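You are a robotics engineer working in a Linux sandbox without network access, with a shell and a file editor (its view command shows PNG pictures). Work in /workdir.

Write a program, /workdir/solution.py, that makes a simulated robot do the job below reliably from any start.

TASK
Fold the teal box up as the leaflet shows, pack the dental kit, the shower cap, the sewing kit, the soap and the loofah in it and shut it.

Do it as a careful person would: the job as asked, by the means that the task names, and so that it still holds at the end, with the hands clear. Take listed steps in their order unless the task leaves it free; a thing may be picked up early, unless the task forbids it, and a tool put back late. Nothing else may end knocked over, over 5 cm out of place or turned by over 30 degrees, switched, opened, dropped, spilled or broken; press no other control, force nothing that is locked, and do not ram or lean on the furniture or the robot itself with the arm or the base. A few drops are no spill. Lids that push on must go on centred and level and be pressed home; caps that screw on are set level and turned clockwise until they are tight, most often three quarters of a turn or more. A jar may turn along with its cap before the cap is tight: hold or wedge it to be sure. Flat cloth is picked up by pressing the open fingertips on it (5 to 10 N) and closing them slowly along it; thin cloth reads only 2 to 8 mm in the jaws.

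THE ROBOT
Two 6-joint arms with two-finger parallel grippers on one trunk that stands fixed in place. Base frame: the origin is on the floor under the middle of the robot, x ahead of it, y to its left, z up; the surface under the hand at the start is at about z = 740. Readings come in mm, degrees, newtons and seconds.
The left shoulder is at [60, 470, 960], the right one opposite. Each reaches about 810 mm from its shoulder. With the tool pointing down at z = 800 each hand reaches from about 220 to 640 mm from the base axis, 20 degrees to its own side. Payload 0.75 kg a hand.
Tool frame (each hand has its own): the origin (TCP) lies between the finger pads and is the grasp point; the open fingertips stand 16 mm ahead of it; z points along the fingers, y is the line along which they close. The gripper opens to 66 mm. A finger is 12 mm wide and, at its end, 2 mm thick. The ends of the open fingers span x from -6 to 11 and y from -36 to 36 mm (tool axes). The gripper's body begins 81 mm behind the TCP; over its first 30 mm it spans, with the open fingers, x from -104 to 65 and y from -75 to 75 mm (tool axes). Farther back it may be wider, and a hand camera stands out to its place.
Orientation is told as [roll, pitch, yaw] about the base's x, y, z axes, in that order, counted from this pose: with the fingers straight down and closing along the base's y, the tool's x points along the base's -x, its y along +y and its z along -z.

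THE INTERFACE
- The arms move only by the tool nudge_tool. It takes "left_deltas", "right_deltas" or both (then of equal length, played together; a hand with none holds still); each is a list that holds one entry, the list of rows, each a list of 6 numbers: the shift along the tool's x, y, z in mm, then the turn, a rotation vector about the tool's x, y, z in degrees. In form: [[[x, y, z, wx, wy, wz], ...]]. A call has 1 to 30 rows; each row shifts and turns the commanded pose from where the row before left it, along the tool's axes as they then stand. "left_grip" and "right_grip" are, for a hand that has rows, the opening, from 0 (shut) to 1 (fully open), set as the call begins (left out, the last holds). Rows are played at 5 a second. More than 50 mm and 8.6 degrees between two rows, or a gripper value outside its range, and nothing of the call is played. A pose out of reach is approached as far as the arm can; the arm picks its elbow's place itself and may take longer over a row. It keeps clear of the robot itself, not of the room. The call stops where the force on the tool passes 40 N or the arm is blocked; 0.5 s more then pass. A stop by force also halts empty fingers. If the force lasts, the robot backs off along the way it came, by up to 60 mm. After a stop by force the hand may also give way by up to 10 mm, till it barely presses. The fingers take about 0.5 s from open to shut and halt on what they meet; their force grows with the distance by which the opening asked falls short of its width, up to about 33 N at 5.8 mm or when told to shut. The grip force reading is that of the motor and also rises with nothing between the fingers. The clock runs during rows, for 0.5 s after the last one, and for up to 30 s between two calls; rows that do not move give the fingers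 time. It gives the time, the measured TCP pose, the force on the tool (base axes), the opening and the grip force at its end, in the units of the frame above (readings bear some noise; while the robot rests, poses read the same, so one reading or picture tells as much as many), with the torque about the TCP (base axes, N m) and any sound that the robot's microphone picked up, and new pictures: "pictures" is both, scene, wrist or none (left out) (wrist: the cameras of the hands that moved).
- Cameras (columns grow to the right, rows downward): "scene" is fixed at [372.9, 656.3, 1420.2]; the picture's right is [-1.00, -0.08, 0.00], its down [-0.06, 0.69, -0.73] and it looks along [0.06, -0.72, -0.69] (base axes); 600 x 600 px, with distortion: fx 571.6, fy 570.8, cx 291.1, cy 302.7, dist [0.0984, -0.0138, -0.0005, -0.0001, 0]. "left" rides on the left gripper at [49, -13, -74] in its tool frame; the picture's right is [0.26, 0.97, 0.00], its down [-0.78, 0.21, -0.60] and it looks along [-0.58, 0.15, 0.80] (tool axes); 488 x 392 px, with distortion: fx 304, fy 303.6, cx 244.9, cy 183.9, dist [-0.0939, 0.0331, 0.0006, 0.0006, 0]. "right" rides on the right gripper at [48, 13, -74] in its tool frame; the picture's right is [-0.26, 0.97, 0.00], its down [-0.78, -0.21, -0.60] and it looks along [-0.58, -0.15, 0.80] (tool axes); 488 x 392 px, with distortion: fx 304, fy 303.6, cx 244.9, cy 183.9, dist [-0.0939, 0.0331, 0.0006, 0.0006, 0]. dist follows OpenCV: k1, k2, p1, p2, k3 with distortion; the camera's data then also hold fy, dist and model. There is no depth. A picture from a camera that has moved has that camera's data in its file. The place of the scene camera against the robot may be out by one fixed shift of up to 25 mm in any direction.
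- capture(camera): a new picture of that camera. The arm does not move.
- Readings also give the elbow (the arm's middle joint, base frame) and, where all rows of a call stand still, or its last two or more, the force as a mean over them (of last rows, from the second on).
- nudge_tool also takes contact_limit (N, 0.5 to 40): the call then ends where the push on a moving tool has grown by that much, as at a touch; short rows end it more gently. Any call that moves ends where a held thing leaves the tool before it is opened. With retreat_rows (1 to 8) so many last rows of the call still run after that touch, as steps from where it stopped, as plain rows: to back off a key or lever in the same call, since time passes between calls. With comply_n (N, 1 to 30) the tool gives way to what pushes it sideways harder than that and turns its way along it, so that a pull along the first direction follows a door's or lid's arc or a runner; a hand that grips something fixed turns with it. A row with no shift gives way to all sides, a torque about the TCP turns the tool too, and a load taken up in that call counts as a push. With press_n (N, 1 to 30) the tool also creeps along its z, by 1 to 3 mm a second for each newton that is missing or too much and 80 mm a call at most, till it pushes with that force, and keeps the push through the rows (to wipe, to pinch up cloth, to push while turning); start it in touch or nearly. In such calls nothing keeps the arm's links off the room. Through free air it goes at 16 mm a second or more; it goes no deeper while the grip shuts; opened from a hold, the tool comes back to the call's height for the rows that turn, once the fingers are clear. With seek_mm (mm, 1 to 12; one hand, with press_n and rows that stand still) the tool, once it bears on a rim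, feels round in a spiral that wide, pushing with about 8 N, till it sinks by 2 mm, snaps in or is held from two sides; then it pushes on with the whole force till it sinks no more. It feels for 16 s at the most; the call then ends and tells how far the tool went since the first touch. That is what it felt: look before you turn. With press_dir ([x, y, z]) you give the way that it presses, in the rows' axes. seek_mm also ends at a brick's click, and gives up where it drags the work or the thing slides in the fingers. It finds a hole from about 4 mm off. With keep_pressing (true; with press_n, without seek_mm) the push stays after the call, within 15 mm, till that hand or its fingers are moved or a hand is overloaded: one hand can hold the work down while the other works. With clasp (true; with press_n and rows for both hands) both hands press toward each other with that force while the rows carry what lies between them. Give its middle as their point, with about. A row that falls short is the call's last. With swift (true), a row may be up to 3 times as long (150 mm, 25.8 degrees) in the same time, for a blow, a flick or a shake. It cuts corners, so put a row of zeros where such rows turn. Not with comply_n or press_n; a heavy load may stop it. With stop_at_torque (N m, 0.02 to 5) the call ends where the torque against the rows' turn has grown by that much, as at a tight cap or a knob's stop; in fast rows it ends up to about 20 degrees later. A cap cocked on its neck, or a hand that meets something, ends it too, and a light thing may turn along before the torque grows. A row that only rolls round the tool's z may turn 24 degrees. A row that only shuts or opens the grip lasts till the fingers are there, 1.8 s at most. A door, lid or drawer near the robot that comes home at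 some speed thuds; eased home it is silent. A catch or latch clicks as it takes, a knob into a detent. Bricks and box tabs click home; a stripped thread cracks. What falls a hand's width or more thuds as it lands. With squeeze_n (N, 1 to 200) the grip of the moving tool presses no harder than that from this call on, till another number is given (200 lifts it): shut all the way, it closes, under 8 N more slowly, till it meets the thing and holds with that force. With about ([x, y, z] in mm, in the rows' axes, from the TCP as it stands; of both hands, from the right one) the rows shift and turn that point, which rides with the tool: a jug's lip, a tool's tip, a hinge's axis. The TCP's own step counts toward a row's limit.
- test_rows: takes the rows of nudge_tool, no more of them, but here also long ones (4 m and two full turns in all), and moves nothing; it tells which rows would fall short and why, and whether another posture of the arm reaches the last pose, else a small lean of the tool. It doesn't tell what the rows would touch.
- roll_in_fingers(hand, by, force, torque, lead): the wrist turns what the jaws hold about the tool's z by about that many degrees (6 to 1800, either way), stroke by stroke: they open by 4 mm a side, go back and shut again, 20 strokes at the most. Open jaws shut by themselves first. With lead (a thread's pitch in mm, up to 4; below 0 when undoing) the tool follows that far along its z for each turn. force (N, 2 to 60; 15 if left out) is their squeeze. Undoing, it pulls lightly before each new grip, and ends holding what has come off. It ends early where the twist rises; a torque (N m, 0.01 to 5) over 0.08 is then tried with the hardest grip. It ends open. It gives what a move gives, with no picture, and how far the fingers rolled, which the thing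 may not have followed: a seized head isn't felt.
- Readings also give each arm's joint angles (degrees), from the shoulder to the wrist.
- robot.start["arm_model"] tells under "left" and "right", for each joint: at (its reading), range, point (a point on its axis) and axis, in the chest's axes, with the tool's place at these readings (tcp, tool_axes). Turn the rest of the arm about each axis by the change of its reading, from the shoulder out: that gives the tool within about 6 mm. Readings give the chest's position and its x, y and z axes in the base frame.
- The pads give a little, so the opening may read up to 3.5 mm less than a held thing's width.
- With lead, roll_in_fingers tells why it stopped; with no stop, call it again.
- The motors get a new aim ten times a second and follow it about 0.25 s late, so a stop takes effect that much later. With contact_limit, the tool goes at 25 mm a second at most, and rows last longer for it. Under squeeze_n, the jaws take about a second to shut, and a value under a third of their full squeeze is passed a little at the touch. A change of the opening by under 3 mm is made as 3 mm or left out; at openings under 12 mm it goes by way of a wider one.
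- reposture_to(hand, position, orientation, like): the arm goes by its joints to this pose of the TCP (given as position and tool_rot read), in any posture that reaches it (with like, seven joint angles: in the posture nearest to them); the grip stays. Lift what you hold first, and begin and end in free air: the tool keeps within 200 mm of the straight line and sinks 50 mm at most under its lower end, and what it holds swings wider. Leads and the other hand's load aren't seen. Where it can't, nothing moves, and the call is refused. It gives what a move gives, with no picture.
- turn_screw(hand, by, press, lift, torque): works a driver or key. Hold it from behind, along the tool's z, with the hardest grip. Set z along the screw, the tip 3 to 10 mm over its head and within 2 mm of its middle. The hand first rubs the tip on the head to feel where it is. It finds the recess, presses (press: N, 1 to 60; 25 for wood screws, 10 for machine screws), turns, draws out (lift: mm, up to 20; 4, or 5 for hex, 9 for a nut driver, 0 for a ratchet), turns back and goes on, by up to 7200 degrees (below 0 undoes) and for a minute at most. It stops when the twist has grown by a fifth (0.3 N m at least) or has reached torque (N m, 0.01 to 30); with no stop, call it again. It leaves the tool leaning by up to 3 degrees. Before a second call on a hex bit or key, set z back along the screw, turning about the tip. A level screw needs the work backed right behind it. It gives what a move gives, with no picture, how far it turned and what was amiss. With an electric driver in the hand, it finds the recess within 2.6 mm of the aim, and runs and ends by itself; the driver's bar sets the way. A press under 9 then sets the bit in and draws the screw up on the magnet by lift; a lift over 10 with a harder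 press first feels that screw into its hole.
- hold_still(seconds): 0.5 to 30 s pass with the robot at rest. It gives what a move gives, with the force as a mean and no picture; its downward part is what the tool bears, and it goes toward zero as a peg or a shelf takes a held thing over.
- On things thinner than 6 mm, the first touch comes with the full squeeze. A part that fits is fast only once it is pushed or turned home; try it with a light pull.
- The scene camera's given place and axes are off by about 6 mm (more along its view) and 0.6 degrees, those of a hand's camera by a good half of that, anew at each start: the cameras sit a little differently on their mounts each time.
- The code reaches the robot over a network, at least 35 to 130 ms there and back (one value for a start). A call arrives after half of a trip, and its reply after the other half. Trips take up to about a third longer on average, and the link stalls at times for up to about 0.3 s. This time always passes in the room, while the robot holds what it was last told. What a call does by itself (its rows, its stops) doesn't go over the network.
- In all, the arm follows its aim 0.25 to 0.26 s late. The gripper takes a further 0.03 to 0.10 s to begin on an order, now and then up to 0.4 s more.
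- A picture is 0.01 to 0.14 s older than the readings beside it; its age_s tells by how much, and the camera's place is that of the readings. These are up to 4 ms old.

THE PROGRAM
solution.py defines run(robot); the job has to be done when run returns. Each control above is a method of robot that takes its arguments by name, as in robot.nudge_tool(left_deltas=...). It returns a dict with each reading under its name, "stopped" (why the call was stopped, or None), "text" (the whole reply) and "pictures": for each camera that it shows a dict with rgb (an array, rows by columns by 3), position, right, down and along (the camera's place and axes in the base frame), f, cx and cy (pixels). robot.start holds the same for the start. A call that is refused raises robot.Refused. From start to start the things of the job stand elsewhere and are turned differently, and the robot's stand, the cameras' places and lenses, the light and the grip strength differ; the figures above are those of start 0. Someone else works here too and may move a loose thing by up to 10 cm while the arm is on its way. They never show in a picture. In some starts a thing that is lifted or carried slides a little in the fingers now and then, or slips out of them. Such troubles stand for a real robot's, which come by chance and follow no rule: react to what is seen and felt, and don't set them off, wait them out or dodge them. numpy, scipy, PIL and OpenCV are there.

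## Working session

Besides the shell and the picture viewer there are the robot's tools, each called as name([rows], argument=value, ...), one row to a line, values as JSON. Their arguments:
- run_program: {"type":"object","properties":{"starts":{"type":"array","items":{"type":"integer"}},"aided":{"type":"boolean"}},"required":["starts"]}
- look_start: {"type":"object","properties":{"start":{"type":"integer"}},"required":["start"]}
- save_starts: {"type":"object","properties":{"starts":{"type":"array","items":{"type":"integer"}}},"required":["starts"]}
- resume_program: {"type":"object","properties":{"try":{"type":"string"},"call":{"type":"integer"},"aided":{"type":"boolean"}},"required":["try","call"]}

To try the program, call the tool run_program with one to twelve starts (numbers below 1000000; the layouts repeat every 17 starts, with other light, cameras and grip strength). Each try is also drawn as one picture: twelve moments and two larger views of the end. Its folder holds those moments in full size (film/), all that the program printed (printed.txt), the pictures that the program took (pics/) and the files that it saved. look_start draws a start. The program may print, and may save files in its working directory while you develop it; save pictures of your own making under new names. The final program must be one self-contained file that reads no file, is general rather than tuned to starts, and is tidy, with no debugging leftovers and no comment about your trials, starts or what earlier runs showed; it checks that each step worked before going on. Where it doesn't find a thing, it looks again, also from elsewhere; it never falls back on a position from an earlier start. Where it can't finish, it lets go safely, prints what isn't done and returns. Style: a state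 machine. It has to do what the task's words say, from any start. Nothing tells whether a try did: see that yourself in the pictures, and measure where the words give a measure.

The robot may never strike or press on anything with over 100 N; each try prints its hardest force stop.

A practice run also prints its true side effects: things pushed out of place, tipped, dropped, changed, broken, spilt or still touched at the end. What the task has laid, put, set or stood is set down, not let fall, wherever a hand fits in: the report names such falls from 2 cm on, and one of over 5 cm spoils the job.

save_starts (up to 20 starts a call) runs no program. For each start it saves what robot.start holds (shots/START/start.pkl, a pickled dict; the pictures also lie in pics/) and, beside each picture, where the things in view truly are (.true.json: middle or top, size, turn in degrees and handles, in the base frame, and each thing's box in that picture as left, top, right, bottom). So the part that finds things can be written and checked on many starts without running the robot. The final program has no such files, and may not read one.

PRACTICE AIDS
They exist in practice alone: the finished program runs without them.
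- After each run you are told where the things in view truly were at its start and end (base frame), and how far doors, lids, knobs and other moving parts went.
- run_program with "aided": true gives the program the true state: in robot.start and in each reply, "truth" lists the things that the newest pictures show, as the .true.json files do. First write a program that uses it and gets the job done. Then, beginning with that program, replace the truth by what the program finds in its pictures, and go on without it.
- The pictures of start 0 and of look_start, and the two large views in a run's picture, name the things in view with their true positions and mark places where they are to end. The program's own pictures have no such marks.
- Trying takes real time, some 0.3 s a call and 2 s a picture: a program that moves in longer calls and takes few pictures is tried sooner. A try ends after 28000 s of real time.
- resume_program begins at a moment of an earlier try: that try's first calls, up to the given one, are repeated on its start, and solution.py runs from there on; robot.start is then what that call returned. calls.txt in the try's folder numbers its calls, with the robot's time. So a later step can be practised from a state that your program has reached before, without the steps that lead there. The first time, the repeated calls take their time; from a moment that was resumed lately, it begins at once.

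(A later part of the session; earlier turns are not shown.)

run_program(starts=[46,37,43,44,34,39,50,40], aided=true)

```text
start 46: the program ran to its end; ended at 0 s after 0 calls; force stops 0; side effects: none; picture: runs/081_start46/film.png
truly, at the start (base frame, mm): teal box middle [296.0, 210.0, 741.0], turned 80.0 degrees; dental kit middle [514.0, -6.0, 758.0], turned 133.0 degrees; teal box inside top [294.0, 211.0, 743.0], turned 80.0 degrees; shower cap middle [607.0, 14.0, 758.0], turned 133.0 degrees; sewing kit middle [541.0, 85.0, 756.0], turned 133.0 degrees; soap middle [671.0, 75.0, 757.0], turned 133.0 degrees; loofah middle [606.0, 145.0, 759.0], turned 133.0 degrees; teal box right side middle [318.0, 336.0, 741.0], turned to 0.0 degrees (shut 90.0, open 0.0); teal box right front ear middle [429.0, 316.0, 741.0], turned to -0.0 degrees (shut 90.0, open 0.0); teal box left front ear middle [385.0, 66.0, 741.0], turned to -0.0 degrees (shut 90.0, open 0.0); teal box front wall middle [407.0, 191.0, 741.0], turned to -0.0 degrees (shut 90.0, open 0.0); teal box left side middle [274.0, 85.0, 741.0], turned to 0.0 degrees (shut 90.0, open 0.0); teal box wall top middle [435.0, 186.0, 741.0], turned to -0.0 degrees (shut 90.0, open 0.0); teal box right back ear middle [208.0, 355.0, 741.0], turned to 0.0 degrees (shut 90.0, open 0.0); teal box inner wall middle [463.0, 181.0, 741.0], turned to -0.0 degrees (shut 90.0, open 0.0); teal box back wall middle [185.0, 230.0, 741.0], turned to -0.0 degrees (shut 90.0, open 0.0)
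truly, at the end (base frame, mm): teal box middle [296.0, 210.0, 741.0], turned 80.0 degrees; dental kit middle [514.0, -6.0, 758.0], turned 133.0 degrees; teal box inside top [294.0, 211.0, 743.0], turned 80.0 degrees; shower cap middle [607.0, 14.0, 758.0], turned 133.0 degrees; sewing kit middle [541.0, 85.0, 756.0], turned 133.0 degrees; soap middle [671.0, 75.0, 757.0], turned 133.0 degrees; loofah middle [606.0, 145.0, 759.0], turned 133.0 degrees; teal box right side middle [318.0, 336.0, 741.0], turned to 0.0 degrees (shut 90.0, open 0.0); teal box right front ear middle [429.0, 316.0, 741.0], turned to -0.0 degrees (shut 90.0, open 0.0); teal box left front ear middle [385.0, 66.0, 741.0], turned to -0.0 degrees (shut 90.0, open 0.0); teal box front wall middle [407.0, 191.0, 741.0], turned to -0.0 degrees (shut 90.0, open 0.0); teal box left side middle [274.0, 85.0, 741.0], turned to 0.0 degrees (shut 90.0, open 0.0); teal box wall top middle [435.0, 186.0, 741.0], turned to -0.0 degrees (shut 90.0, open 0.0); teal box right back ear middle [208.0, 355.0, 741.0], turned to 0.0 degrees (shut 90.0, open 0.0); teal box inner wall middle [463.0, 181.0, 741.0], turned to -0.0 degrees (shut 90.0, open 0.0); teal box back wall middle [185.0, 230.0, 741.0], turned to -0.0 degrees (shut 90.0, open 0.0)
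truly, parts that move: teal box right side turns from 90 (shut) to 0 (open) degrees: 0 at the start, 0 to 0 on the way, 0 at the end; teal box right front ear turns from 90 (shut) to 0 (open) degrees: -0 at the start, -0 to -0 on the way, -0 at the end; teal box left front ear turns from 90 (shut) to 0 (open) degrees: -0 at the start, -0 to -0 on the way, -0 at the end; teal box front wall turns from 90 (shut) to 0 (open) degrees: -0 at the start, -0 to -0 on the way, -0 at the end; teal box left side turns from 90 (shut) to 0 (open) degrees: 0 at the start, 0 to 0 on the way, 0 at the end; teal box wall top turns from 90 (shut) to 0 (open) degrees: -0 at the start, -0 to -0 on the way, -0 at the end; teal box right back ear turns from 90 (shut) to 0 (open) degrees: 0 at the start, 0 to 0 on the way, 0 at the end; teal box inner wall turns from 90 (shut) to 0 (open) degrees: -0 at the start, -0 to -0 on the way, -0 at the end

start 37: the program ran to its end; ended at 0 s after 0 calls; force stops 0; side effects: none; picture: runs/081_start37/film.png
truly, at the start (base frame, mm): teal box middle [317.0, 129.0, 741.0], turned 52.0 degrees; dental kit middle [612.0, -200.0, 758.0], turned -136.0 degrees; teal box inside top [316.0, 130.0, 743.0], turned 52.0 degrees; shower cap middle [589.0, -108.0, 758.0], turned -136.0 degrees; sewing kit middle [520.0, -175.0, 756.0], turned -136.0 degrees; soap middle [527.0, -45.0, 757.0], turned -136.0 degrees; loofah middle [459.0, -112.0, 759.0], turned -136.0 degrees; teal box left side middle [239.0, 28.0, 741.0], turned to 0.0 degrees (shut 90.0, open 0.0); teal box back wall middle [228.0, 198.0, 741.0], turned to -0.0 degrees (shut 90.0, open 0.0); teal box left front ear middle [328.0, -41.0, 741.0], turned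 to -0.0 degrees (shut 90.0, open 0.0); teal box front wall middle [406.0, 60.0, 741.0], turned to -0.0 degrees (shut 90.0, open 0.0); teal box wall top middle [429.0, 42.0, 741.0], turned to -0.0 degrees (shut 90.0, open 0.0); teal box right side middle [395.0, 229.0, 741.0], turned to 0.0 degrees (shut 90.0, open 0.0); teal box inner wall middle [451.0, 25.0, 741.0], turned to -0.0 degrees (shut 90.0, open 0.0); teal box right back ear middle [307.0, 298.0, 741.0], turned to 0.0 degrees (shut 90.0, open 0.0); teal box lid middle [144.0, 263.0, 741.0], turned to 0.0 degrees (shut 90.0, open 0.0)
truly, at the end (base frame, mm): teal box middle [317.0, 129.0, 741.0], turned 52.0 degrees; dental kit middle [612.0, -200.0, 758.0], turned -136.0 degrees; teal box inside top [316.0, 130.0, 743.0], turned 52.0 degrees; shower cap middle [589.0, -108.0, 758.0], turned -136.0 degrees; sewing kit middle [520.0, -175.0, 756.0], turned -136.0 degrees; soap middle [527.0, -45.0, 757.0], turned -136.0 degrees; loofah middle [459.0, -112.0, 759.0], turned -136.0 degrees; teal box left side middle [239.0, 28.0, 741.0], turned to 0.0 degrees (shut 90.0, open 0.0); teal box back wall middle [228.0, 198.0, 741.0], turned to -0.0 degrees (shut 90.0, open 0.0); teal box left front ear middle [328.0, -41.0, 741.0], turned to -0.0 degrees (shut 90.0, open 0.0); teal box front wall middle [406.0, 60.0, 741.0], turned to -0.0 degrees (shut 90.0, open 0.0); teal box wall top middle [429.0, 42.0, 741.0], turned to -0.0 degrees (shut 90.0, open 0.0); teal box right side middle [395.0, 229.0, 741.0], turned to 0.0 degrees (shut 90.0, open 0.0); teal box inner wall middle [451.0, 25.0, 741.0], turned to -0.0 degrees (shut 90.0, open 0.0); teal box right back ear middle [307.0, 298.0, 741.0], turned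 to 0.0 degrees (shut 90.0, open 0.0); teal box lid middle [144.0, 263.0, 741.0], turned to 0.0 degrees (shut 90.0, open 0.0)
truly, parts that move: teal box left side turns from 90 (shut) to 0 (open) degrees: 0 at the start, 0 to 0 on the way, 0 at the end; teal box back wall turns from 90 (shut) to 0 (open) degrees: -0 at the start, -0 to -0 on the way, -0 at the end; teal box left front ear turns from 90 (shut) to 0 (open) degrees: -0 at the start, -0 to -0 on the way, -0 at the end; teal box front wall turns from 90 (shut) to 0 (open) degrees: -0 at the start, -0 to -0 on the way, -0 at the end; teal box wall top turns from 90 (shut) to 0 (open) degrees: -0 at the start, -0 to -0 on the way, -0 at the end; teal box right side turns from 90 (shut) to 0 (open) degrees: 0 at the start, 0 to 0 on the way, 0 at the end; teal box inner wall turns from 90 (shut) to 0 (open) degrees: -0 at the start, -0 to -0 on the way, -0 at the end; teal box right back ear turns from 90 (shut) to 0 (open) degrees: 0 at the start, 0 to 0 on the way, 0 at the end

start 43: the program ran to its end; ended at 0 s after 0 calls; force stops 0; side effects: none; picture: runs/081_start43/film.png
truly, at the start (base frame, mm): teal box middle [312.0, 274.0, 741.0], turned 55.0 degrees; dental kit middle [627.0, 41.0, 758.0], turned -68.0 degrees; teal box inside top [311.0, 275.0, 743.0], turned 55.0 degrees; shower cap middle [533.0, 54.0, 758.0], turned -68.0 degrees; sewing kit middle [569.0, -35.0, 756.0], turned -68.0 degrees; soap middle [451.0, 21.0, 757.0], turned -68.0 degrees; loofah middle [487.0, -68.0, 759.0], turned -68.0 degrees; teal box front wall middle [404.0, 209.0, 741.0], turned to -0.0 degrees (shut 90.0, open 0.0); teal box wall top middle [427.0, 193.0, 741.0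], turned to -0.0 degrees (shut 90.0, open 0.0); teal box left front ear middle [330.0, 106.0, 741.0], turned to -0.0 degrees (shut 90.0, open 0.0); teal box inner wall middle [450.0, 176.0, 741.0], turned to -0.0 degrees (shut 90.0, open 0.0); teal box left side middle [239.0, 171.0, 741.0], turned to 0.0 degrees (shut 90.0, open 0.0); sundries board middle [542.0, 6.0, 744.0], turned -68.0 degrees; teal box right front ear middle [478.0, 313.0, 741.0], turned to -0.0 degrees (shut 90.0, open 0.0); teal box right side middle [386.0, 378.0, 741.0], turned to 0.0 degrees (shut 90.0, open 0.0); teal box back wall middle [221.0, 339.0, 741.0], turned to -0.0 degrees (shut 90.0, open 0.0)
truly, at the end (base frame, mm): teal box middle [312.0, 274.0, 741.0], turned 55.0 degrees; dental kit middle [627.0, 41.0, 758.0], turned -68.0 degrees; teal box inside top [311.0, 275.0, 743.0], turned 55.0 degrees; shower cap middle [533.0, 54.0, 758.0], turned -68.0 degrees; sewing kit middle [569.0, -35.0, 756.0], turned -68.0 degrees; soap middle [451.0, 21.0, 757.0], turned -68.0 degrees; loofah middle [487.0, -68.0, 759.0], turned -68.0 degrees; teal box front wall middle [404.0, 209.0, 741.0], turned to -0.0 degrees (shut 90.0, open 0.0); teal box wall top middle [427.0, 193.0, 741.0], turned to -0.0 degrees (shut 90.0, open 0.0); teal box left front ear middle [330.0, 106.0, 741.0], turned to -0.0 degrees (shut 90.0, open 0.0); teal box inner wall middle [450.0, 176.0, 741.0], turned to -0.0 degrees (shut 90.0, open 0.0); teal box left side middle [239.0, 171.0, 741.0], turned to 0.0 degrees (shut 90.0, open 0.0); sundries board middle [542.0, 6.0, 744.0], turned -68.0 degrees; teal box right front ear middle [478.0, 313.0, 741.0], turned to -0.0 degrees (shut 90.0, open 0.0);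 teal box right side middle [386.0, 378.0, 741.0], turned to 0.0 degrees (shut 90.0, open 0.0); teal box back wall middle [221.0, 339.0, 741.0], turned to -0.0 degrees (shut 90.0, open 0.0)
truly, parts that move: teal box front wall turns from 90 (shut) to 0 (open) degrees: -0 at the start, -0 to -0 on the way, -0 at the end; teal box wall top turns from 90 (shut) to 0 (open) degrees: -0 at the start, -0 to -0 on the way, -0 at the end; teal box left front ear turns from 90 (shut) to 0 (open) degrees: -0 at the start, -0 to -0 on the way, -0 at the end; teal box inner wall turns from 90 (shut) to 0 (open) degrees: -0 at the start, -0 to -0 on the way, -0 at the end; teal box left side turns from 90 (shut) to 0 (open) degrees: 0 at the start, 0 to 0 on the way, 0 at the end; teal box right front ear turns from 90 (shut) to 0 (open) degrees: -0 at the start, -0 to -0 on the way, -0 at the end; teal box right side turns from 90 (shut) to 0 (open) degrees: 0 at the start, 0 to 0 on the way, 0 at the end; teal box back wall turns from 90 (shut) to 0 (open) degrees: -0 at the start, -0 to -0 on the way, -0 at the end

start 44: the program ran to its end; ended at 0 s after 0 calls; force stops 0; side effects: none; picture: runs/081_start44/film.png
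truly, at the start (base frame, mm): teal box middle [301.0, 294.0, 741.0], turned 48.0 degrees; dental kit middle [532.0, 27.0, 758.0], turned 31.0 degrees; teal box inside top [300.0, 295.0, 743.0], turned 48.0 degrees; shower cap middle [532.0, -68.0, 758.0], turned 31.0 degrees; sewing kit middle [615.0, -19.0, 756.0], turned 31.0 degrees; soap middle [577.0, -144.0, 757.0], turned 31.0 degrees; loofah middle [659.0, -95.0, 759.0], turned 31.0 degrees; teal box front wall middle [385.0, 219.0, 741.0], turned to -0.0 degrees (shut 90.0, open 0.0); teal box wall top middle [407.0, 200.0, 741.0], turned to -0.0 degrees (shut 90.0, open 0.0); teal box inner wall middle [428.0, 181.0, 741.0], turned to -0.0 degrees (shut 90.0, open 0.0); teal box left front ear middle [301.0, 124.0, 741.0], turned to -0.0 degrees (shut 90.0, open 0.0); teal box left side middle [217.0, 199.0, 741.0], turned to 0.0 degrees (shut 90.0, open 0.0); teal box right front ear middle [470.0, 314.0, 741.0], turned to -0.0 degrees (shut 90.0, open 0.0); teal box right side middle [386.0, 389.0, 741.0], turned to 0.0 degrees (shut 90.0, open 0.0); teal box back wall middle [217.0, 368.0, 741.0], turned to -0.0 degrees (shut 90.0, open 0.0); teal box right back ear middle [302.0, 463.0, 741.0], turned to 0.0 degrees (shut 90.0, open 0.0)
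truly, at the end (base frame, mm): teal box middle [301.0, 294.0, 741.0], turned 48.0 degrees; dental kit middle [532.0, 27.0, 758.0], turned 31.0 degrees; teal box inside top [300.0, 295.0, 743.0], turned 48.0 degrees; shower cap middle [532.0, -68.0, 758.0], turned 31.0 degrees; sewing kit middle [615.0, -19.0, 756.0], turned 31.0 degrees; soap middle [577.0, -144.0, 757.0], turned 31.0 degrees; loofah middle [659.0, -95.0, 759.0], turned 31.0 degrees; teal box front wall middle [385.0, 219.0, 741.0], turned to -0.0 degrees (shut 90.0, open 0.0); teal box wall top middle [407.0, 200.0, 741.0], turned to -0.0 degrees (shut 90.0, open 0.0); teal box inner wall middle [428.0, 181.0, 741.0], turned to -0.0 degrees (shut 90.0, open 0.0); teal box left front ear middle [301.0, 124.0, 741.0], turned to -0.0 degrees (shut 90.0, open 0.0); teal box left side middle [217.0, 199.0, 741.0], turned to 0.0 degrees (shut 90.0, open 0.0); teal box right front ear middle [470.0, 314.0, 741.0], turned to -0.0 degrees (shut 90.0, open 0.0); teal box right side middle [386.0, 389.0, 741.0], turned to 0.0 degrees (shut 90.0, open 0.0); teal box back wall middle [217.0, 368.0, 741.0], turned to -0.0 degrees (shut 90.0, open 0.0); teal box right back ear middle [302.0, 463.0, 741.0], turned to 0.0 degrees (shut 90.0, open 0.0)
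truly, parts that move: teal box front wall turns from 90 (shut) to 0 (open) degrees: -0 at the start, -0 to -0 on the way, -0 at the end; teal box wall top turns from 90 (shut) to 0 (open) degrees: -0 at the start, -0 to -0 on the way, -0 at the end; teal box inner wall turns from 90 (shut) to 0 (open) degrees: -0 at the start, -0 to -0 on the way, -0 at the end; teal box left front ear turns from 90 (shut) to 0 (open) degrees: -0 at the start, -0 to -0 on the way, -0 at the end; teal box left side turns from 90 (shut) to 0 (open) degrees: 0 at the start, 0 to 0 on the way, 0 at the end; teal box right front ear turns from 90 (shut) to 0 (open) degrees: -0 at the start, -0 to -0 on the way, -0 at the end; teal box right side turns from 90 (shut) to 0 (open) degrees: 0 at the start, 0 to 0 on the way, 0 at the end; teal box back wall turns from 90 (shut) to 0 (open) degrees: -0 at the start, -0 to -0 on the way, -0 at the end

start 34: the program ran to its end; ended at 0 s after 0 calls; force stops 0; side effects: none; picture: runs/081_start34/film.png
truly, at the start (base frame, mm): teal box middle [330.0, 3.0, 741.0], turned -4.0 degrees; dental kit middle [268.0, -315.0, 758.0], turned 85.0 degrees; teal box inside top [330.0, 4.0, 743.0], turned -4.0 degrees; shower cap middle [346.0, -369.0, 758.0], turned 85.0 degrees; sewing kit middle [353.0, -274.0, 756.0], turned 85.0 degrees; soap middle [433.0, -376.0, 757.0], turned 85.0 degrees; loofah middle [441.0, -281.0, 759.0], turned 85.0 degrees; teal box front wall middle [322.0, -109.0, 741.0], turned to -0.0 degrees (shut 90.0, open 0.0); teal box wall top middle [320.0, -138.0, 741.0], turned to -0.0 degrees (shut 90.0, open 0.0); teal box left front ear middle [195.0, -100.0, 741.0], turned to -0.0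 degrees (shut 90.0, open 0.0); teal box left side middle [203.0, 12.0, 741.0], turned to 0.0 degrees (shut 90.0, open 0.0); teal box inner wall middle [318.0, -166.0, 741.0], turned to -0.0 degrees (shut 90.0, open 0.0); teal box right front ear middle [449.0, -119.0, 741.0], turned to -0.0 degrees (shut 90.0, open 0.0); teal box back wall middle [338.0, 115.0, 741.0], turned to -0.0 degrees (shut 90.0, open 0.0); teal box right side middle [457.0, -6.0, 741.0], turned to 0.0 degrees (shut 90.0, open 0.0); teal box left back ear middle [212.0, 123.0, 741.0], turned to 0.0 degrees (shut 90.0, open 0.0)
truly, at the end (base frame, mm): teal box middle [330.0, 3.0, 741.0], turned -4.0 degrees; dental kit middle [268.0, -315.0, 758.0], turned 85.0 degrees; teal box inside top [330.0, 4.0, 743.0], turned -4.0 degrees; shower cap middle [346.0, -369.0, 758.0], turned 85.0 degrees; sewing kit middle [353.0, -274.0, 756.0], turned 85.0 degrees; soap middle [433.0, -376.0, 757.0], turned 85.0 degrees; loofah middle [441.0, -281.0, 759.0], turned 85.0 degrees; teal box front wall middle [322.0, -109.0, 741.0], turned to -0.0 degrees (shut 90.0, open 0.0); teal box wall top middle [320.0, -138.0, 741.0], turned to -0.0 degrees (shut 90.0, open 0.0); teal box left front ear middle [195.0, -100.0, 741.0], turned to -0.0 degrees (shut 90.0, open 0.0); teal box left side middle [203.0, 12.0, 741.0], turned to 0.0 degrees (shut 90.0, open 0.0); teal box inner wall middle [318.0, -166.0, 741.0], turned to -0.0 degrees (shut 90.0, open 0.0); teal box right front ear middle [449.0, -119.0, 741.0], turned to -0.0 degrees (shut 90.0, open 0.0); teal box back wall middle [338.0, 115.0, 741.0], turned to -0.0 degrees (shut 90.0, open 0.0); teal box right side middle [457.0, -6.0, 741.0], turned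 to 0.0 degrees (shut 90.0, open 0.0); teal box left back ear middle [212.0, 123.0, 741.0], turned to 0.0 degrees (shut 90.0, open 0.0)
truly, parts that move: teal box front wall turns from 90 (shut) to 0 (open) degrees: -0 at the start, -0 to -0 on the way, -0 at the end; teal box wall top turns from 90 (shut) to 0 (open) degrees: -0 at the start, -0 to -0 on the way, -0 at the end; teal box left front ear turns from 90 (shut) to 0 (open) degrees: -0 at the start, -0 to -0 on the way, -0 at the end; teal box left side turns from 90 (shut) to 0 (open) degrees: 0 at the start, 0 to 0 on the way, 0 at the end; teal box inner wall turns from 90 (shut) to 0 (open) degrees: -0 at the start, -0 to -0 on the way, -0 at the end; teal box right front ear turns from 90 (shut) to 0 (open) degrees: -0 at the start, -0 to -0 on the way, -0 at the end; teal box back wall turns from 90 (shut) to 0 (open) degrees: -0 at the start, -0 to -0 on the way, -0 at the end; teal box right side turns from 90 (shut) to 0 (open) degrees: 0 at the start, 0 to 0 on the way, 0 at the end

start 39: the program ran to its end; ended at 0 s after 0 calls; force stops 0; side effects: none; picture: runs/081_start39/film.png
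truly, at the start (base frame, mm): teal box middle [270.0, 149.0, 741.0], turned 43.0 degrees; dental kit middle [604.0, -156.0, 758.0], turned -137.0 degrees; teal box inside top [268.0, 150.0, 743.0], turned 43.0 degrees; shower cap middle [584.0, -64.0, 758.0], turned -137.0 degrees; sewing kit middle [513.0, -129.0, 756.0], turned -137.0 degrees; soap middle [524.0, 1.0, 757.0], turned -137.0 degrees; loofah middle [453.0, -64.0, 759.0], turned -137.0 degrees; teal box right front ear middle [439.0, 152.0, 741.0], turned to -0.0 degrees (shut 90.0, open 0.0); teal box front wall middle [345.0, 66.0, 741.0], turned to -0.0 degrees (shut 90.0, open 0.0); teal box right side middle [363.0, 235.0, 741.0], turned to 0.0 degrees (shut 90.0, open 0.0); teal box wall top middle [365.0, 45.0, 741.0], turned to -0.0 degrees (shut 90.0, open 0.0); teal box inner wall middle [384.0, 24.0, 741.0], turned to -0.0 degrees (shut 90.0, open 0.0); teal box right back ear middle [288.0, 317.0, 741.0], turned to 0.0 degrees (shut 90.0, open 0.0); teal box left front ear middle [252.0, -20.0, 741.0], turned to -0.0 degrees (shut 90.0, open 0.0); teal box back wall middle [194.0, 232.0, 741.0], turned to -0.0 degrees (shut 90.0, open 0.0); sundries board middle [542.0, -89.0, 744.0], turned -137.0 degrees
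truly, at the end (base frame, mm): teal box middle [270.0, 149.0, 741.0], turned 43.0 degrees; dental kit middle [604.0, -156.0, 758.0], turned -137.0 degrees; teal box inside top [268.0, 150.0, 743.0], turned 43.0 degrees; shower cap middle [584.0, -64.0, 758.0], turned -137.0 degrees; sewing kit middle [513.0, -129.0, 756.0], turned -137.0 degrees; soap middle [524.0, 1.0, 757.0], turned -137.0 degrees; loofah middle [453.0, -64.0, 759.0], turned -137.0 degrees; teal box right front ear middle [439.0, 152.0, 741.0], turned to -0.0 degrees (shut 90.0, open 0.0); teal box front wall middle [345.0, 66.0, 741.0], turned to -0.0 degrees (shut 90.0, open 0.0); teal box right side middle [363.0, 235.0, 741.0], turned to 0.0 degrees (shut 90.0, open 0.0); teal box wall top middle [365.0, 45.0, 741.0], turned to -0.0 degrees (shut 90.0, open 0.0); teal box inner wall middle [384.0, 24.0, 741.0], turned to -0.0 degrees (shut 90.0, open 0.0); teal box right back ear middle [288.0, 317.0, 741.0], turned to 0.0 degrees (shut 90.0, open 0.0); teal box left front ear middle [252.0, -20.0, 741.0], turned to -0.0 degrees (shut 90.0, open 0.0); teal box back wall middle [194.0, 232.0, 741.0], turned to -0.0 degrees (shut 90.0, open 0.0); sundries board middle [542.0, -89.0, 744.0], turned -137.0 degrees
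truly, parts that move: teal box right front ear turns from 90 (shut) to 0 (open) degrees: -0 at the start, -0 to -0 on the way, -0 at the end; teal box front wall turns from 90 (shut) to 0 (open) degrees: -0 at the start, -0 to -0 on the way, -0 at the end; teal box right side turns from 90 (shut) to 0 (open) degrees: 0 at the start, 0 to 0 on the way, 0 at the end; teal box wall top turns from 90 (shut) to 0 (open) degrees: -0 at the start, -0 to -0 on the way, -0 at the end; teal box inner wall turns from 90 (shut) to 0 (open) degrees: -0 at the start, -0 to -0 on the way, -0 at the end; teal box right back ear turns from 90 (shut) to 0 (open) degrees: 0 at the start, 0 to 0 on the way, 0 at the end; teal box left front ear turns from 90 (shut) to 0 (open) degrees: -0 at the start, -0 to -0 on the way, -0 at the end; teal box back wall turns from 90 (shut) to 0 (open) degrees: -0 at the start, -0 to -0 on the way, -0 at the end

start 50: the program ran to its end; ended at 0 s after 0 calls; force stops 0; side effects: none; picture: runs/081_start50/film.png
truly, at the start (base frame, mm): teal box middle [304.0, 206.0, 741.0], turned 80.0 degrees; dental kit middle [636.0, -20.0, 758.0], turned -68.0 degrees; teal box inside top [303.0, 206.0, 743.0], turned 80.0 degrees; shower cap middle [542.0, -7.0, 758.0], turned -68.0 degrees; sewing kit middle [579.0, -96.0, 756.0], turned -68.0 degrees; soap middle [461.0, -41.0, 757.0], turned -68.0 degrees; loofah middle [497.0, -130.0, 759.0], turned -68.0 degrees; teal box left front ear middle [393.0, 61.0, 741.0], turned to -0.0 degrees (shut 90.0, open 0.0); teal box front wall middle [415.0, 186.0, 741.0], turned to -0.0 degrees (shut 90.0, open 0.0); teal box left side middle [282.0, 80.0, 741.0], turned to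 0.0 degrees (shut 90.0, open 0.0); teal box wall top middle [443.0, 181.0, 741.0], turned to -0.0 degrees (shut 90.0, open 0.0); teal box right side middle [327.0, 331.0, 741.0], turned to 0.0 degrees (shut 90.0, open 0.0); teal box right front ear middle [437.0, 311.0, 741.0], turned to -0.0 degrees (shut 90.0, open 0.0); sundries board middle [551.0, -56.0, 744.0], turned -68.0 degrees; teal box inner wall middle [471.0, 176.0, 741.0], turned to -0.0 degrees (shut 90.0, open 0.0); welcome box leaflet middle [449.0, 533.0, 873.0], turned -41.0 degrees
truly, at the end (base frame, mm): teal box middle [304.0, 206.0, 741.0], turned 80.0 degrees; dental kit middle [636.0, -20.0, 758.0], turned -68.0 degrees; teal box inside top [303.0, 206.0, 743.0], turned 80.0 degrees; shower cap middle [542.0, -7.0, 758.0], turned -68.0 degrees; sewing kit middle [579.0, -96.0, 756.0], turned -68.0 degrees; soap middle [461.0, -41.0, 757.0], turned -68.0 degrees; loofah middle [497.0, -130.0, 759.0], turned -68.0 degrees; teal box left front ear middle [393.0, 61.0, 741.0], turned to -0.0 degrees (shut 90.0, open 0.0); teal box front wall middle [415.0, 186.0, 741.0], turned to -0.0 degrees (shut 90.0, open 0.0); teal box left side middle [282.0, 80.0, 741.0], turned to 0.0 degrees (shut 90.0, open 0.0); teal box wall top middle [443.0, 181.0, 741.0], turned to -0.0 degrees (shut 90.0, open 0.0); teal box right side middle [327.0, 331.0, 741.0], turned to 0.0 degrees (shut 90.0, open 0.0); teal box right front ear middle [437.0, 311.0, 741.0], turned to -0.0 degrees (shut 90.0, open 0.0); sundries board middle [551.0, -56.0, 744.0], turned -68.0 degrees; teal box inner wall middle [471.0, 176.0, 741.0], turned to -0.0 degrees (shut 90.0, open 0.0); welcome box leaflet middle [449.0,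 533.0, 873.0], turned -41.0 degrees
truly, parts that move: teal box left front ear turns from 90 (shut) to 0 (open) degrees: -0 at the start, -0 to -0 on the way, -0 at the end; teal box front wall turns from 90 (shut) to 0 (open) degrees: -0 at the start, -0 to -0 on the way, -0 at the end; teal box left side turns from 90 (shut) to 0 (open) degrees: 0 at the start, 0 to 0 on the way, 0 at the end; teal box wall top turns from 90 (shut) to 0 (open) degrees: -0 at the start, -0 to -0 on the way, -0 at the end; teal box right side turns from 90 (shut) to 0 (open) degrees: 0 at the start, 0 to 0 on the way, 0 at the end; teal box right front ear turns from 90 (shut) to 0 (open) degrees: -0 at the start, -0 to -0 on the way, -0 at the end; teal box inner wall turns from 90 (shut) to 0 (open) degrees: -0 at the start, -0 to -0 on the way, -0 at the end

start 40: the program ran to its end; ended at 0 s after 0 calls; force stops 0; side effects: none; picture: runs/081_start40/film.png
truly, at the start (base frame, mm): teal box middle [290.0, 231.0, 741.0], turned 44.0 degrees; dental kit middle [444.0, -115.0, 758.0], turned 142.0 degrees; teal box inside top [288.0, 232.0, 743.0], turned 44.0 degrees; shower cap middle [532.0, -80.0, 758.0], turned 142.0 degrees; sewing kit middle [457.0, -21.0, 756.0], turned 142.0 degrees; soap middle [587.0, -11.0, 757.0], turned 142.0 degrees; loofah middle [511.0, 49.0, 759.0], turned 142.0 degrees; teal box right side middle [381.0, 319.0, 741.0], turned to 0.0 degrees (shut 90.0, open 0.0); teal box right front ear middle [459.0, 238.0, 741.0], turned to -0.0 degrees (shut 90.0, open 0.0); teal box front wall middle [368.0, 150.0, 741.0], turned to -0.0 degrees (shut 90.0, open 0.0); teal box wall top middle [388.0, 129.0, 741.0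], turned to -0.0 degrees (shut 90.0, open 0.0); teal box right back ear middle [303.0, 399.0, 741.0], turned to 0.0 degrees (shut 90.0, open 0.0); teal box inner wall middle [408.0, 109.0, 741.0], turned to -0.0 degrees (shut 90.0, open 0.0); welcome box leaflet middle [571.0, 509.0, 873.0], turned -47.0 degrees; teal box left front ear middle [277.0, 62.0, 741.0], turned to -0.0 degrees (shut 90.0, open 0.0); teal box back wall middle [211.0, 311.0, 741.0], turned to -0.0 degrees (shut 90.0, open 0.0)
truly, at the end (base frame, mm): teal box middle [290.0, 231.0, 741.0], turned 44.0 degrees; dental kit middle [444.0, -115.0, 758.0], turned 142.0 degrees; teal box inside top [288.0, 232.0, 743.0], turned 44.0 degrees; shower cap middle [532.0, -80.0, 758.0], turned 142.0 degrees; sewing kit middle [457.0, -21.0, 756.0], turned 142.0 degrees; soap middle [587.0, -11.0, 757.0], turned 142.0 degrees; loofah middle [511.0, 49.0, 759.0], turned 142.0 degrees; teal box right side middle [381.0, 319.0, 741.0], turned to 0.0 degrees (shut 90.0, open 0.0); teal box right front ear middle [459.0, 238.0, 741.0], turned to -0.0 degrees (shut 90.0, open 0.0); teal box front wall middle [368.0, 150.0, 741.0], turned to -0.0 degrees (shut 90.0, open 0.0); teal box wall top middle [388.0, 129.0, 741.0], turned to -0.0 degrees (shut 90.0, open 0.0); teal box right back ear middle [303.0, 399.0, 741.0], turned to 0.0 degrees (shut 90.0, open 0.0); teal box inner wall middle [408.0, 109.0, 741.0], turned to -0.0 degrees (shut 90.0, open 0.0); welcome box leaflet middle [571.0, 509.0, 873.0], turned -47.0 degrees; teal box left front ear middle [277.0, 62.0, 741.0], turned to -0.0 degrees (shut 90.0, open 0.0); teal box back wall middle [211.0, 311.0, 741.0], turned to -0.0 degrees (shut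 90.0, open 0.0)
truly, parts that move: teal box right side turns from 90 (shut) to 0 (open) degrees: 0 at the start, 0 to 0 on the way, 0 at the end; teal box right front ear turns from 90 (shut) to 0 (open) degrees: -0 at the start, -0 to -0 on the way, -0 at the end; teal box front wall turns from 90 (shut) to 0 (open) degrees: -0 at the start, -0 to -0 on the way, -0 at the end; teal box wall top turns from 90 (shut) to 0 (open) degrees: -0 at the start, -0 to -0 on the way, -0 at the end; teal box right back ear turns from 90 (shut) to 0 (open) degrees: 0 at the start, 0 to 0 on the way, 0 at the end; teal box inner wall turns from 90 (shut) to 0 (open) degrees: -0 at the start, -0 to -0 on the way, -0 at the end; teal box left front ear turns from 90 (shut) to 0 (open) degrees: -0 at the start, -0 to -0 on the way, -0 at the end; teal box back wall turns from 90 (shut) to 0 (open) degrees: -0 at the start, -0 to -0 on the way, -0 at the end
```

```bash
cd /workdir && cat runs/081_start46/out.txt | tail -30; tail -30 dream.txt; cat src/p4_motion.py
```

```text
Traceback (most recent call last):
  File "/workdir/devjob.py", line 79, in run
    try: Dev(r).run()
         ~~~^^^
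  File "/workdir/devjob.py", line 20, in __init__
    else: super().__init__(r)
          ~~~~~~~~~~~~~~~~^^^
  File "/workdir/prog.py", line 1615, in __init__
    self.hands, self.sight = Hands(robot), Sight()
                             ~~~~~^^^^^^^
  File "/workdir/prog.py", line 734, in __init__
    self.arm = {h: Arm(h, robot.start) for h in HANDS}
                   ~~~^^^^^^^^^^^^^^^^
  File "/workdir/prog.py", line 652, in __init__
    self.command = self.setpoint(self.aim, self.load)
                   ~~~~~~~~~~~~~^^^^^^^^^^^^^^^^^^^^^
  File "/workdir/prog.py", line 697, in setpoint
    return fk(self.name, q + give + self.SAG * (weight * axes).sum(1) + self.FRICTION * self.way)
                                                ^^^^^^
NameError: name 'weight' is not defined. Did you mean: 'Sight'?
26 r:L13 ->[312 274 55  0] board[ 85 -84] push:r30 left0 l> ->[392 162 79  0] l:R28 rfe:L20 lfe:L16 lbe:L12 l> ->[328 114 31  0] rbe:L28 f:R23 i:R28 t:L28 l> ->[360 82 25  0] b:R28 l> ->[568 -30 49 36] rw:L28 lw:R28 f:L28 l> =>[312 146  7] board[-85 84] push:r42 left10 de:l38~ de:l0 se:r36 lo:r12 sh:l24 so:l12 l> ->[392 194 25  0] s:L16 | DONE sim 815 calls 444 pics 194 cpu 120 low 9
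29 drag:l0 ->[312 242 80  0] r:L23 ->[312 242 80  0] board[ 51 -109] push:l30 left0 l> ->[376 178 164  0] l:L25 rfe:L28 lfe:L28 rbe:L15 LOW6 LOW6 lbe:L28 f:L28 i:L28 t:L28 l> ->[376 258 164  0] b:L28 f:R25 l> ->[312 274 206 36] rw:R28 lw:L25 l> =>[312 258 182] board[-51 108] push:r42 left0 de:l24 so:l48 sh:l48 lo:l24~ lo:l0 se:l12~ se:l0 l> ->[344 178 308  0] s:L16 | DONE sim 870 calls 461 pics 199 cpu 132 low 6
28 r:L26 l> ->[388 198 89  0] l:R28 rfe:L26 lfe:L26 l> ->[340 54 -19  0] rbe:L28 lbe:L28 l> ->[420 118 137  0] f:L28 i:L28 t:L28 l> ->[420 198 137  0] b:L28 lw:R26 l> ->[532 246 131 36] rw:L28 f:R28 l> =>[308  6 -7] de:r24 sh:r24 so:r24 se:r0 lo:r0 s:L17 | DONE sim 761 calls 408 pics 175 cpu 110 low 17
27 r:L23 l> ->[397 246 144  0] l:L28 rfe:L28 lfe:L28 rbe:L18 lbe:L16 l> ->[381 150 144  0] f:L28 i:L28 t:L28 l> ->[349 86 24  0] b:R27 LOW7 l> ->[525 198 114 36] rw:L28 lw:R28 l> ->[573 262 126 36] f:R28 l> =>[333 102 -18] sh:r12 so:r12 lo:r48~ lo:r24 l> =>[ 317 102 -186] de:r36~ de:r24 se:r48~ se:r12 l> ->[365 150 -54  0] s:L16 | DONE sim 865 calls 464 pics 206 cpu 145 low 7
# ------------------------------------------------------------------ moving

MID = (0, 0, TIP)
NO_LOAD = (0, 0, 0, *MID)
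LEEWAYS = (22, 13, 6)


class Arm:
    """Turns wanted true tool poses and pushes into commands for soft joints with friction."""
    FRICTION = np.array([.17, .71, .48, .2, .23, .19])
    SAG = np.array([0, -.16, -.07, -.3, -.5, 0])
    STIFFNESS = np.radians([90, 255, 250, 45, 70, 20]) * 1000

    def __init__(self, name, reading):
        self.name = name
        self.offsets = np.zeros(6)
        self.opening = OPEN
        self.read(reading)
        self.restart()
        self.command = self.setpoint(self.aim, self.load)

    def read(self, reading):
        turn = Rotation.from_euler('xyz', reading[self.name + '_tool_rot'], degrees=True).as_matrix()
        self.reported = rigid(reading[self.name + '_position'], turn) @ DOWN
        self.q = ik(self.name, self.reported)
        self.width = reading[self.name + '_gripper_width']
        self.force = np.linalg.norm(reading[self.name + '_wrist_force'])

    def restart(self):
        """After a stop the robot goes on from where it is, and makes up for most of its sag."""
        self.command, self.sure = fk(self.name, self.q + .62 * self.give(self.q, np.array(NO_LOAD))), False
        self.aim = self.pose()
        self.bias = np.zeros(3)
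        self.way = np.zeros(6)
        self.load = np.array(NO_LOAD, float)
        self.last = self.q.copy()

    def pose(self):
        return fk(self.name, self.q + self.offsets)

    def error(self):
        return self.pose()[:3, 3] - self.aim[:3, 3]

    def trim(self):
        """Makes up for the error that the tool has in free air."""
        self.bias = self.bias - np.clip(self.error(), -6, 6)

    def give(self, q, load):
        """How far the joints yield to the arm's weight and to a load (force, point in the tool frame) that it pushes with."""
        waist, elbow, fore, wrist, tool = links(self.name, q)
        points = np.array([F[:3, 3] for F in (waist, waist, elbow, fore, fore, fore)])
        axes = np.array([F[:3, k] for F, k in ((waist, 2), (waist, 1), (waist, 1), (fore, 2), (fore, 1), (tool, 2))])
        masses = ((points[0] + points[2]) / 2, .8, 2), ((points[2] + points[3]) / 2, .7, 3), (points[3] + tool[:3, :3] @ [-6, 0, 80], .8, 6)
        weight = sum(kg * np.cross(at - points, [0, 0, -9.81e-3]) * (np.arange(6) < n)[:, None] for at, kg, n in masses)
        return np.cross(axes, apply(tool, load[3:]) - points) @ load[:3] / self.STIFFNESS + self.SAG * (weight * axes).sum(1)

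    def setpoint(self, M, load):
        """The command that brings the tool to M while it pushes with a load."""
        q = ik(self.name, shift(*self.bias) @ M)
        give = self.give(q, load)
        q -= self.offsets
        moved = abs(q - self.last) > .06
        self.way = np.where(moved, np.sign(q - self.last), self.way)
        self.last = np.where(moved, q, self.last)
        return fk(self.name, q + give + self.SAG * (weight * axes).sum(1) + self.FRICTION * self.way)

    def commands(self, path, load):
        """Commands along a path, over which the load changes evenly to the given one."""
        begin = self.load
        self.load = begin if load is None else np.array(load, float)
        out = [self.command]
        for i, M in enumerate(path):
            out += line(out[-1], self.setpoint(M, begin + (self.load - begin) * (i + 1) / len(path)), 49, 8.5)
        self.aim = path[-1]
        return out[1:]


def route(hand, A, B, room, wanted):
    """Rows from A to B that keep room(poses) at the wanted mm, or at what the ends have; None if there are none."""
    rng = np.random.default_rng(0)
    t = np.linspace(0, 1, 25)[:, None]
    lifts = np.array([0, 40, 90, 150, 220])[:, None] * np.linspace(0, 1, 7)
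    up, down = ik(hand, shift(z=lifts) @ A), ik(hand, shift(z=lifts[:, ::-1]) @ B)
    swerves = np.r_[np.zeros((1, 6)), rng.normal(size=(40, 6)) * [16, 12, 12, 20, 15, 30] * rng.uniform(.3, 1.3, (40, 1))]
    tries = np.array([np.r_[u[:-1], u[-1] + t * (d[0] - u[-1]) + np.sin(np.pi * t) * s, d[1:]] for u, d in zip(up, down) for s in swerves])
    poses = fk(hand, tries)
    turn = np.degrees(np.arccos(np.clip((np.einsum('...ij,...ij', poses[:, 1:, :3, :3], poses[:, :-1, :3, :3]) - 1) / 2, -1, 1)))
    rows = np.cumsum(np.c_[np.zeros(len(tries)), np.maximum(norm(np.diff(poses[..., :3, 3], axis=1)) / 42, turn / 7.6) + 1e-6], 1)
    first, last = room(np.array([A, B]))
    need = np.minimum(wanted, np.minimum(first + 3 * rows, last + 3 * (rows[:, -1:] - rows)) - 2)
    for batch in np.split(np.argsort(rows[:, -1]), [2, 12, 50]):
        for k in batch[(room(poses[batch]) >= need[batch]).all(1)][:1]:
            at = np.linspace(0, rows[k, -1], int(rows[k, -1]) + 2)[1:]
            return list(fk(hand, np.column_stack([np.interp(at, rows[k], q) for q in tries[k].T])))


class Hands:
    """Both arms, with the cameras."""

    def __init__(self, robot):
        self.robot = robot
        self.arm = {h: Arm(h, robot.start) for h in HANDS}
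        self.cargo = {h: np.zeros((0, 4)) for h in HANDS}
        self.clicks = 0
        self.take(robot.start)
        self.mount = {v.camera: v.mount for v in self.views if v.camera in HANDS}

    def take(self, reply):
        self.clicks += reply['text'].count('click')
        if 'left_position' in reply:
            self.readings = reply
            for arm in self.arm.values():
                arm.read(reply)
        self.views = [View(c, p, self.arm.get(c)) for c, p in (reply.get('pictures') or {}).items()]
        return reply

    def capture(self, *cameras):
        views = []
        for camera in cameras:
            self.take(self.robot.capture(camera=camera))
            views += self.views
        return views

    def laden(self, hand):
        return len(self.cargo[hand]) > 0 and self.arm[hand].width > 10

    def settle(self, hand):
        """Rows are relative, and stops change the robot's command; in free air a move by the joints sets it anew."""
        arm = self.arm[hand]
        if arm.sure and norm(arm.error()) < 5:
            return
        turn = Rotation.from_matrix((arm.command @ DOWN)[:3, :3]).as_euler('xyz', degrees=True)
        with contextlib.suppress(self.robot.Refused):
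            self.take(self.robot.reposture_to(hand=hand, position=arm.command[:3, 3].tolist(), orientation=turn.tolist(),
                                              like=self.readings[hand + '_joint angles']))
            arm.sure = True

    def move(self, paths, loads={}, grips={}, **options):
        """Plays a path for each given hand; raises Blocked where the robot stops."""
        commands = {h: self.arm[h].commands(path, loads.get(h)) for h, path in paths.items()}
        n = max(map(len, commands.values()))
        for i in range(0, n, 30):
            args = {k: v for k, v in options.items() if v is not None}
            for h, c in commands.items():
                arm = self.arm[h]
                c = [arm.command] + (c + c[-1:] * (n - len(c)))[i:i + 30]
                args[h + '_deltas'] = [[untwist(inv(A) @ B).tolist() for A, B in zip(c, c[1:])]]
                arm.command = c[-1]
                if grips.get(h) is not None:
                    args[h + '_grip'] = grips[h] / OPEN
                    arm.opening = grips[h]
            reply = self.take(self.robot.nudge_tool(**args))
            if reply['stopped'] or 'out of reach' in reply['text']:
                for h in paths:
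                    if reply['stopped'] or h + ' hand out of reach' in reply['text']:
                        self.arm[h].restart()
                raise Blocked(reply['stopped'] or 'out of reach')
        return reply

    def go(self, hand, *goals, mm=25., deg=6., least=1, load=None, grip=None, **options):
        """Takes one hand through some poses in straight lines."""
        path = [self.arm[hand].aim]
        for goal in goals:
            path += line(path[-1], goal, mm, deg, least)
        return self.move({hand: path[1:]}, {hand: load}, {hand: grip}, **options)

    def stay(self, hand, rows, **options):
        return self.go(hand, self.arm[hand].aim, least=rows, **options)

    def room(self, hand, poses, blocks, other=None, opening=OPEN):
        """How far (mm) a hand at these poses keeps from its limits, the blocks and the other arm."""
        balls = arm_balls(hand, poses, np.r_[hand_balls(opening), self.cargo[hand]])
        room = np.minimum(reach(hand, poses, self.arm[hand].offsets) + 8, gap(balls, blocks + [TABLE_TOP]))
        if other is not None:
            room = np.minimum(room, apart(arm_balls(hand, poses), arm_balls(OTHER[hand], other)) - 6)
        return room

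    def rest(self, hand, blocks):
        """A pose on the hand's own side, out of the other's way."""
        x, y, z, spin = grid((270, 330, 400), (260, 340, 420, 500), (930, 1000), range(0, 360, 30)).T
        poses = shift(x, y * np.sign(SHOULDER[hand][1]), z) @ rot('z', spin) @ DOWN
        return poses[np.argmax(np.minimum(self.room(hand, poses, blocks), 40) + y / 30 - self.effort(hand, poses) / 4)]

    def travel(self, goals, blocks, grips={}):
        """Takes one hand or both through free air to their goals, by way of their rests if need be."""
        if self.cross(goals, blocks, grips):
            return
        for h in goals:
            self.cross({h: self.rest(h, blocks)}, blocks, {})
        if not any(self.cross(goals, blocks, grips, wanted) for wanted in LEEWAYS):
            raise Failed('no free way for the ' + ' and '.join(goals) + ' hand')

    def cross(self, goals, blocks, grips, wanted=LEEWAYS[0]):
        """Moves the hands together if they can, else in turn; tells whether there was a way."""
        now = {h: self.arm[h].aim for h in HANDS}
        opening = {h: max(self.arm[h].opening, grips.get(h, 0)) for h in HANDS}

        def way(h, other):
            if other is None or apart(arm_balls(h, goals[h]), arm_balls(OTHER[h], other)) > 8:
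                return route(h, now[h], goals[h], lambda poses: self.room(h, poses, blocks, other, opening[h]), wanted)

        def plans():
            if len(goals) == 2:
                paths = {h: way(h, None) for h in HANDS}
                if all(paths.values()):
                    n = max(map(len, paths.values()))
                    balls = [arm_balls(h, np.array(p + p[-1:] * (n - len(p)))) for h, p in paths.items()]
                    room = apart(*balls)
                    if room.min() >= min(35, room[0] - 1, room[-1] - 1):
                        yield [paths]
                for h, g in OTHER.items():
                    yield [{h: way(h, now[g])}, {g: way(g, goals[h])}]
            else:
                yield [{h: way(h, now[OTHER[h]]) for h in goals}]

        for plan in plans():
            if all(all(paths.values()) for paths in plan):
                for h in goals:
                    self.arm[h].bias = np.zeros(3)
                for paths in plan:
                    self.move({h: p + p[-1:] for h, p in paths.items()}, dict.fromkeys(paths, NO_LOAD), grips)
                    for h in paths:
                        self.settle(h)
                return True
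        return False

    def outlooks(self, hand, target, distances):
        """Tool poses from which the hand's camera looks down at a point."""
        heading, lean, spin, distance = grid(range(0, 360, 45), (8, 25, 42), range(0, 360, 30), distances).T
        M = rot('z', heading) @ rot('y', lean) @ rot('z', spin) @ DOWN
        camera = M @ self.mount[hand]
        M[:, :3, 3] = target - camera[:, :3, 3] - distance[:, None] * camera[:, :3, 2]
        return M[camera[:, 2, 2] < -.55]

    def effort(self, hand, poses):
        """About how many rows it takes to get to these poses."""
        arm = self.arm[hand]
        return (abs(ik(hand, poses) - ik(hand, arm.aim)) / [5, 5, 6, 9, 8, 8]).max(-1)
```

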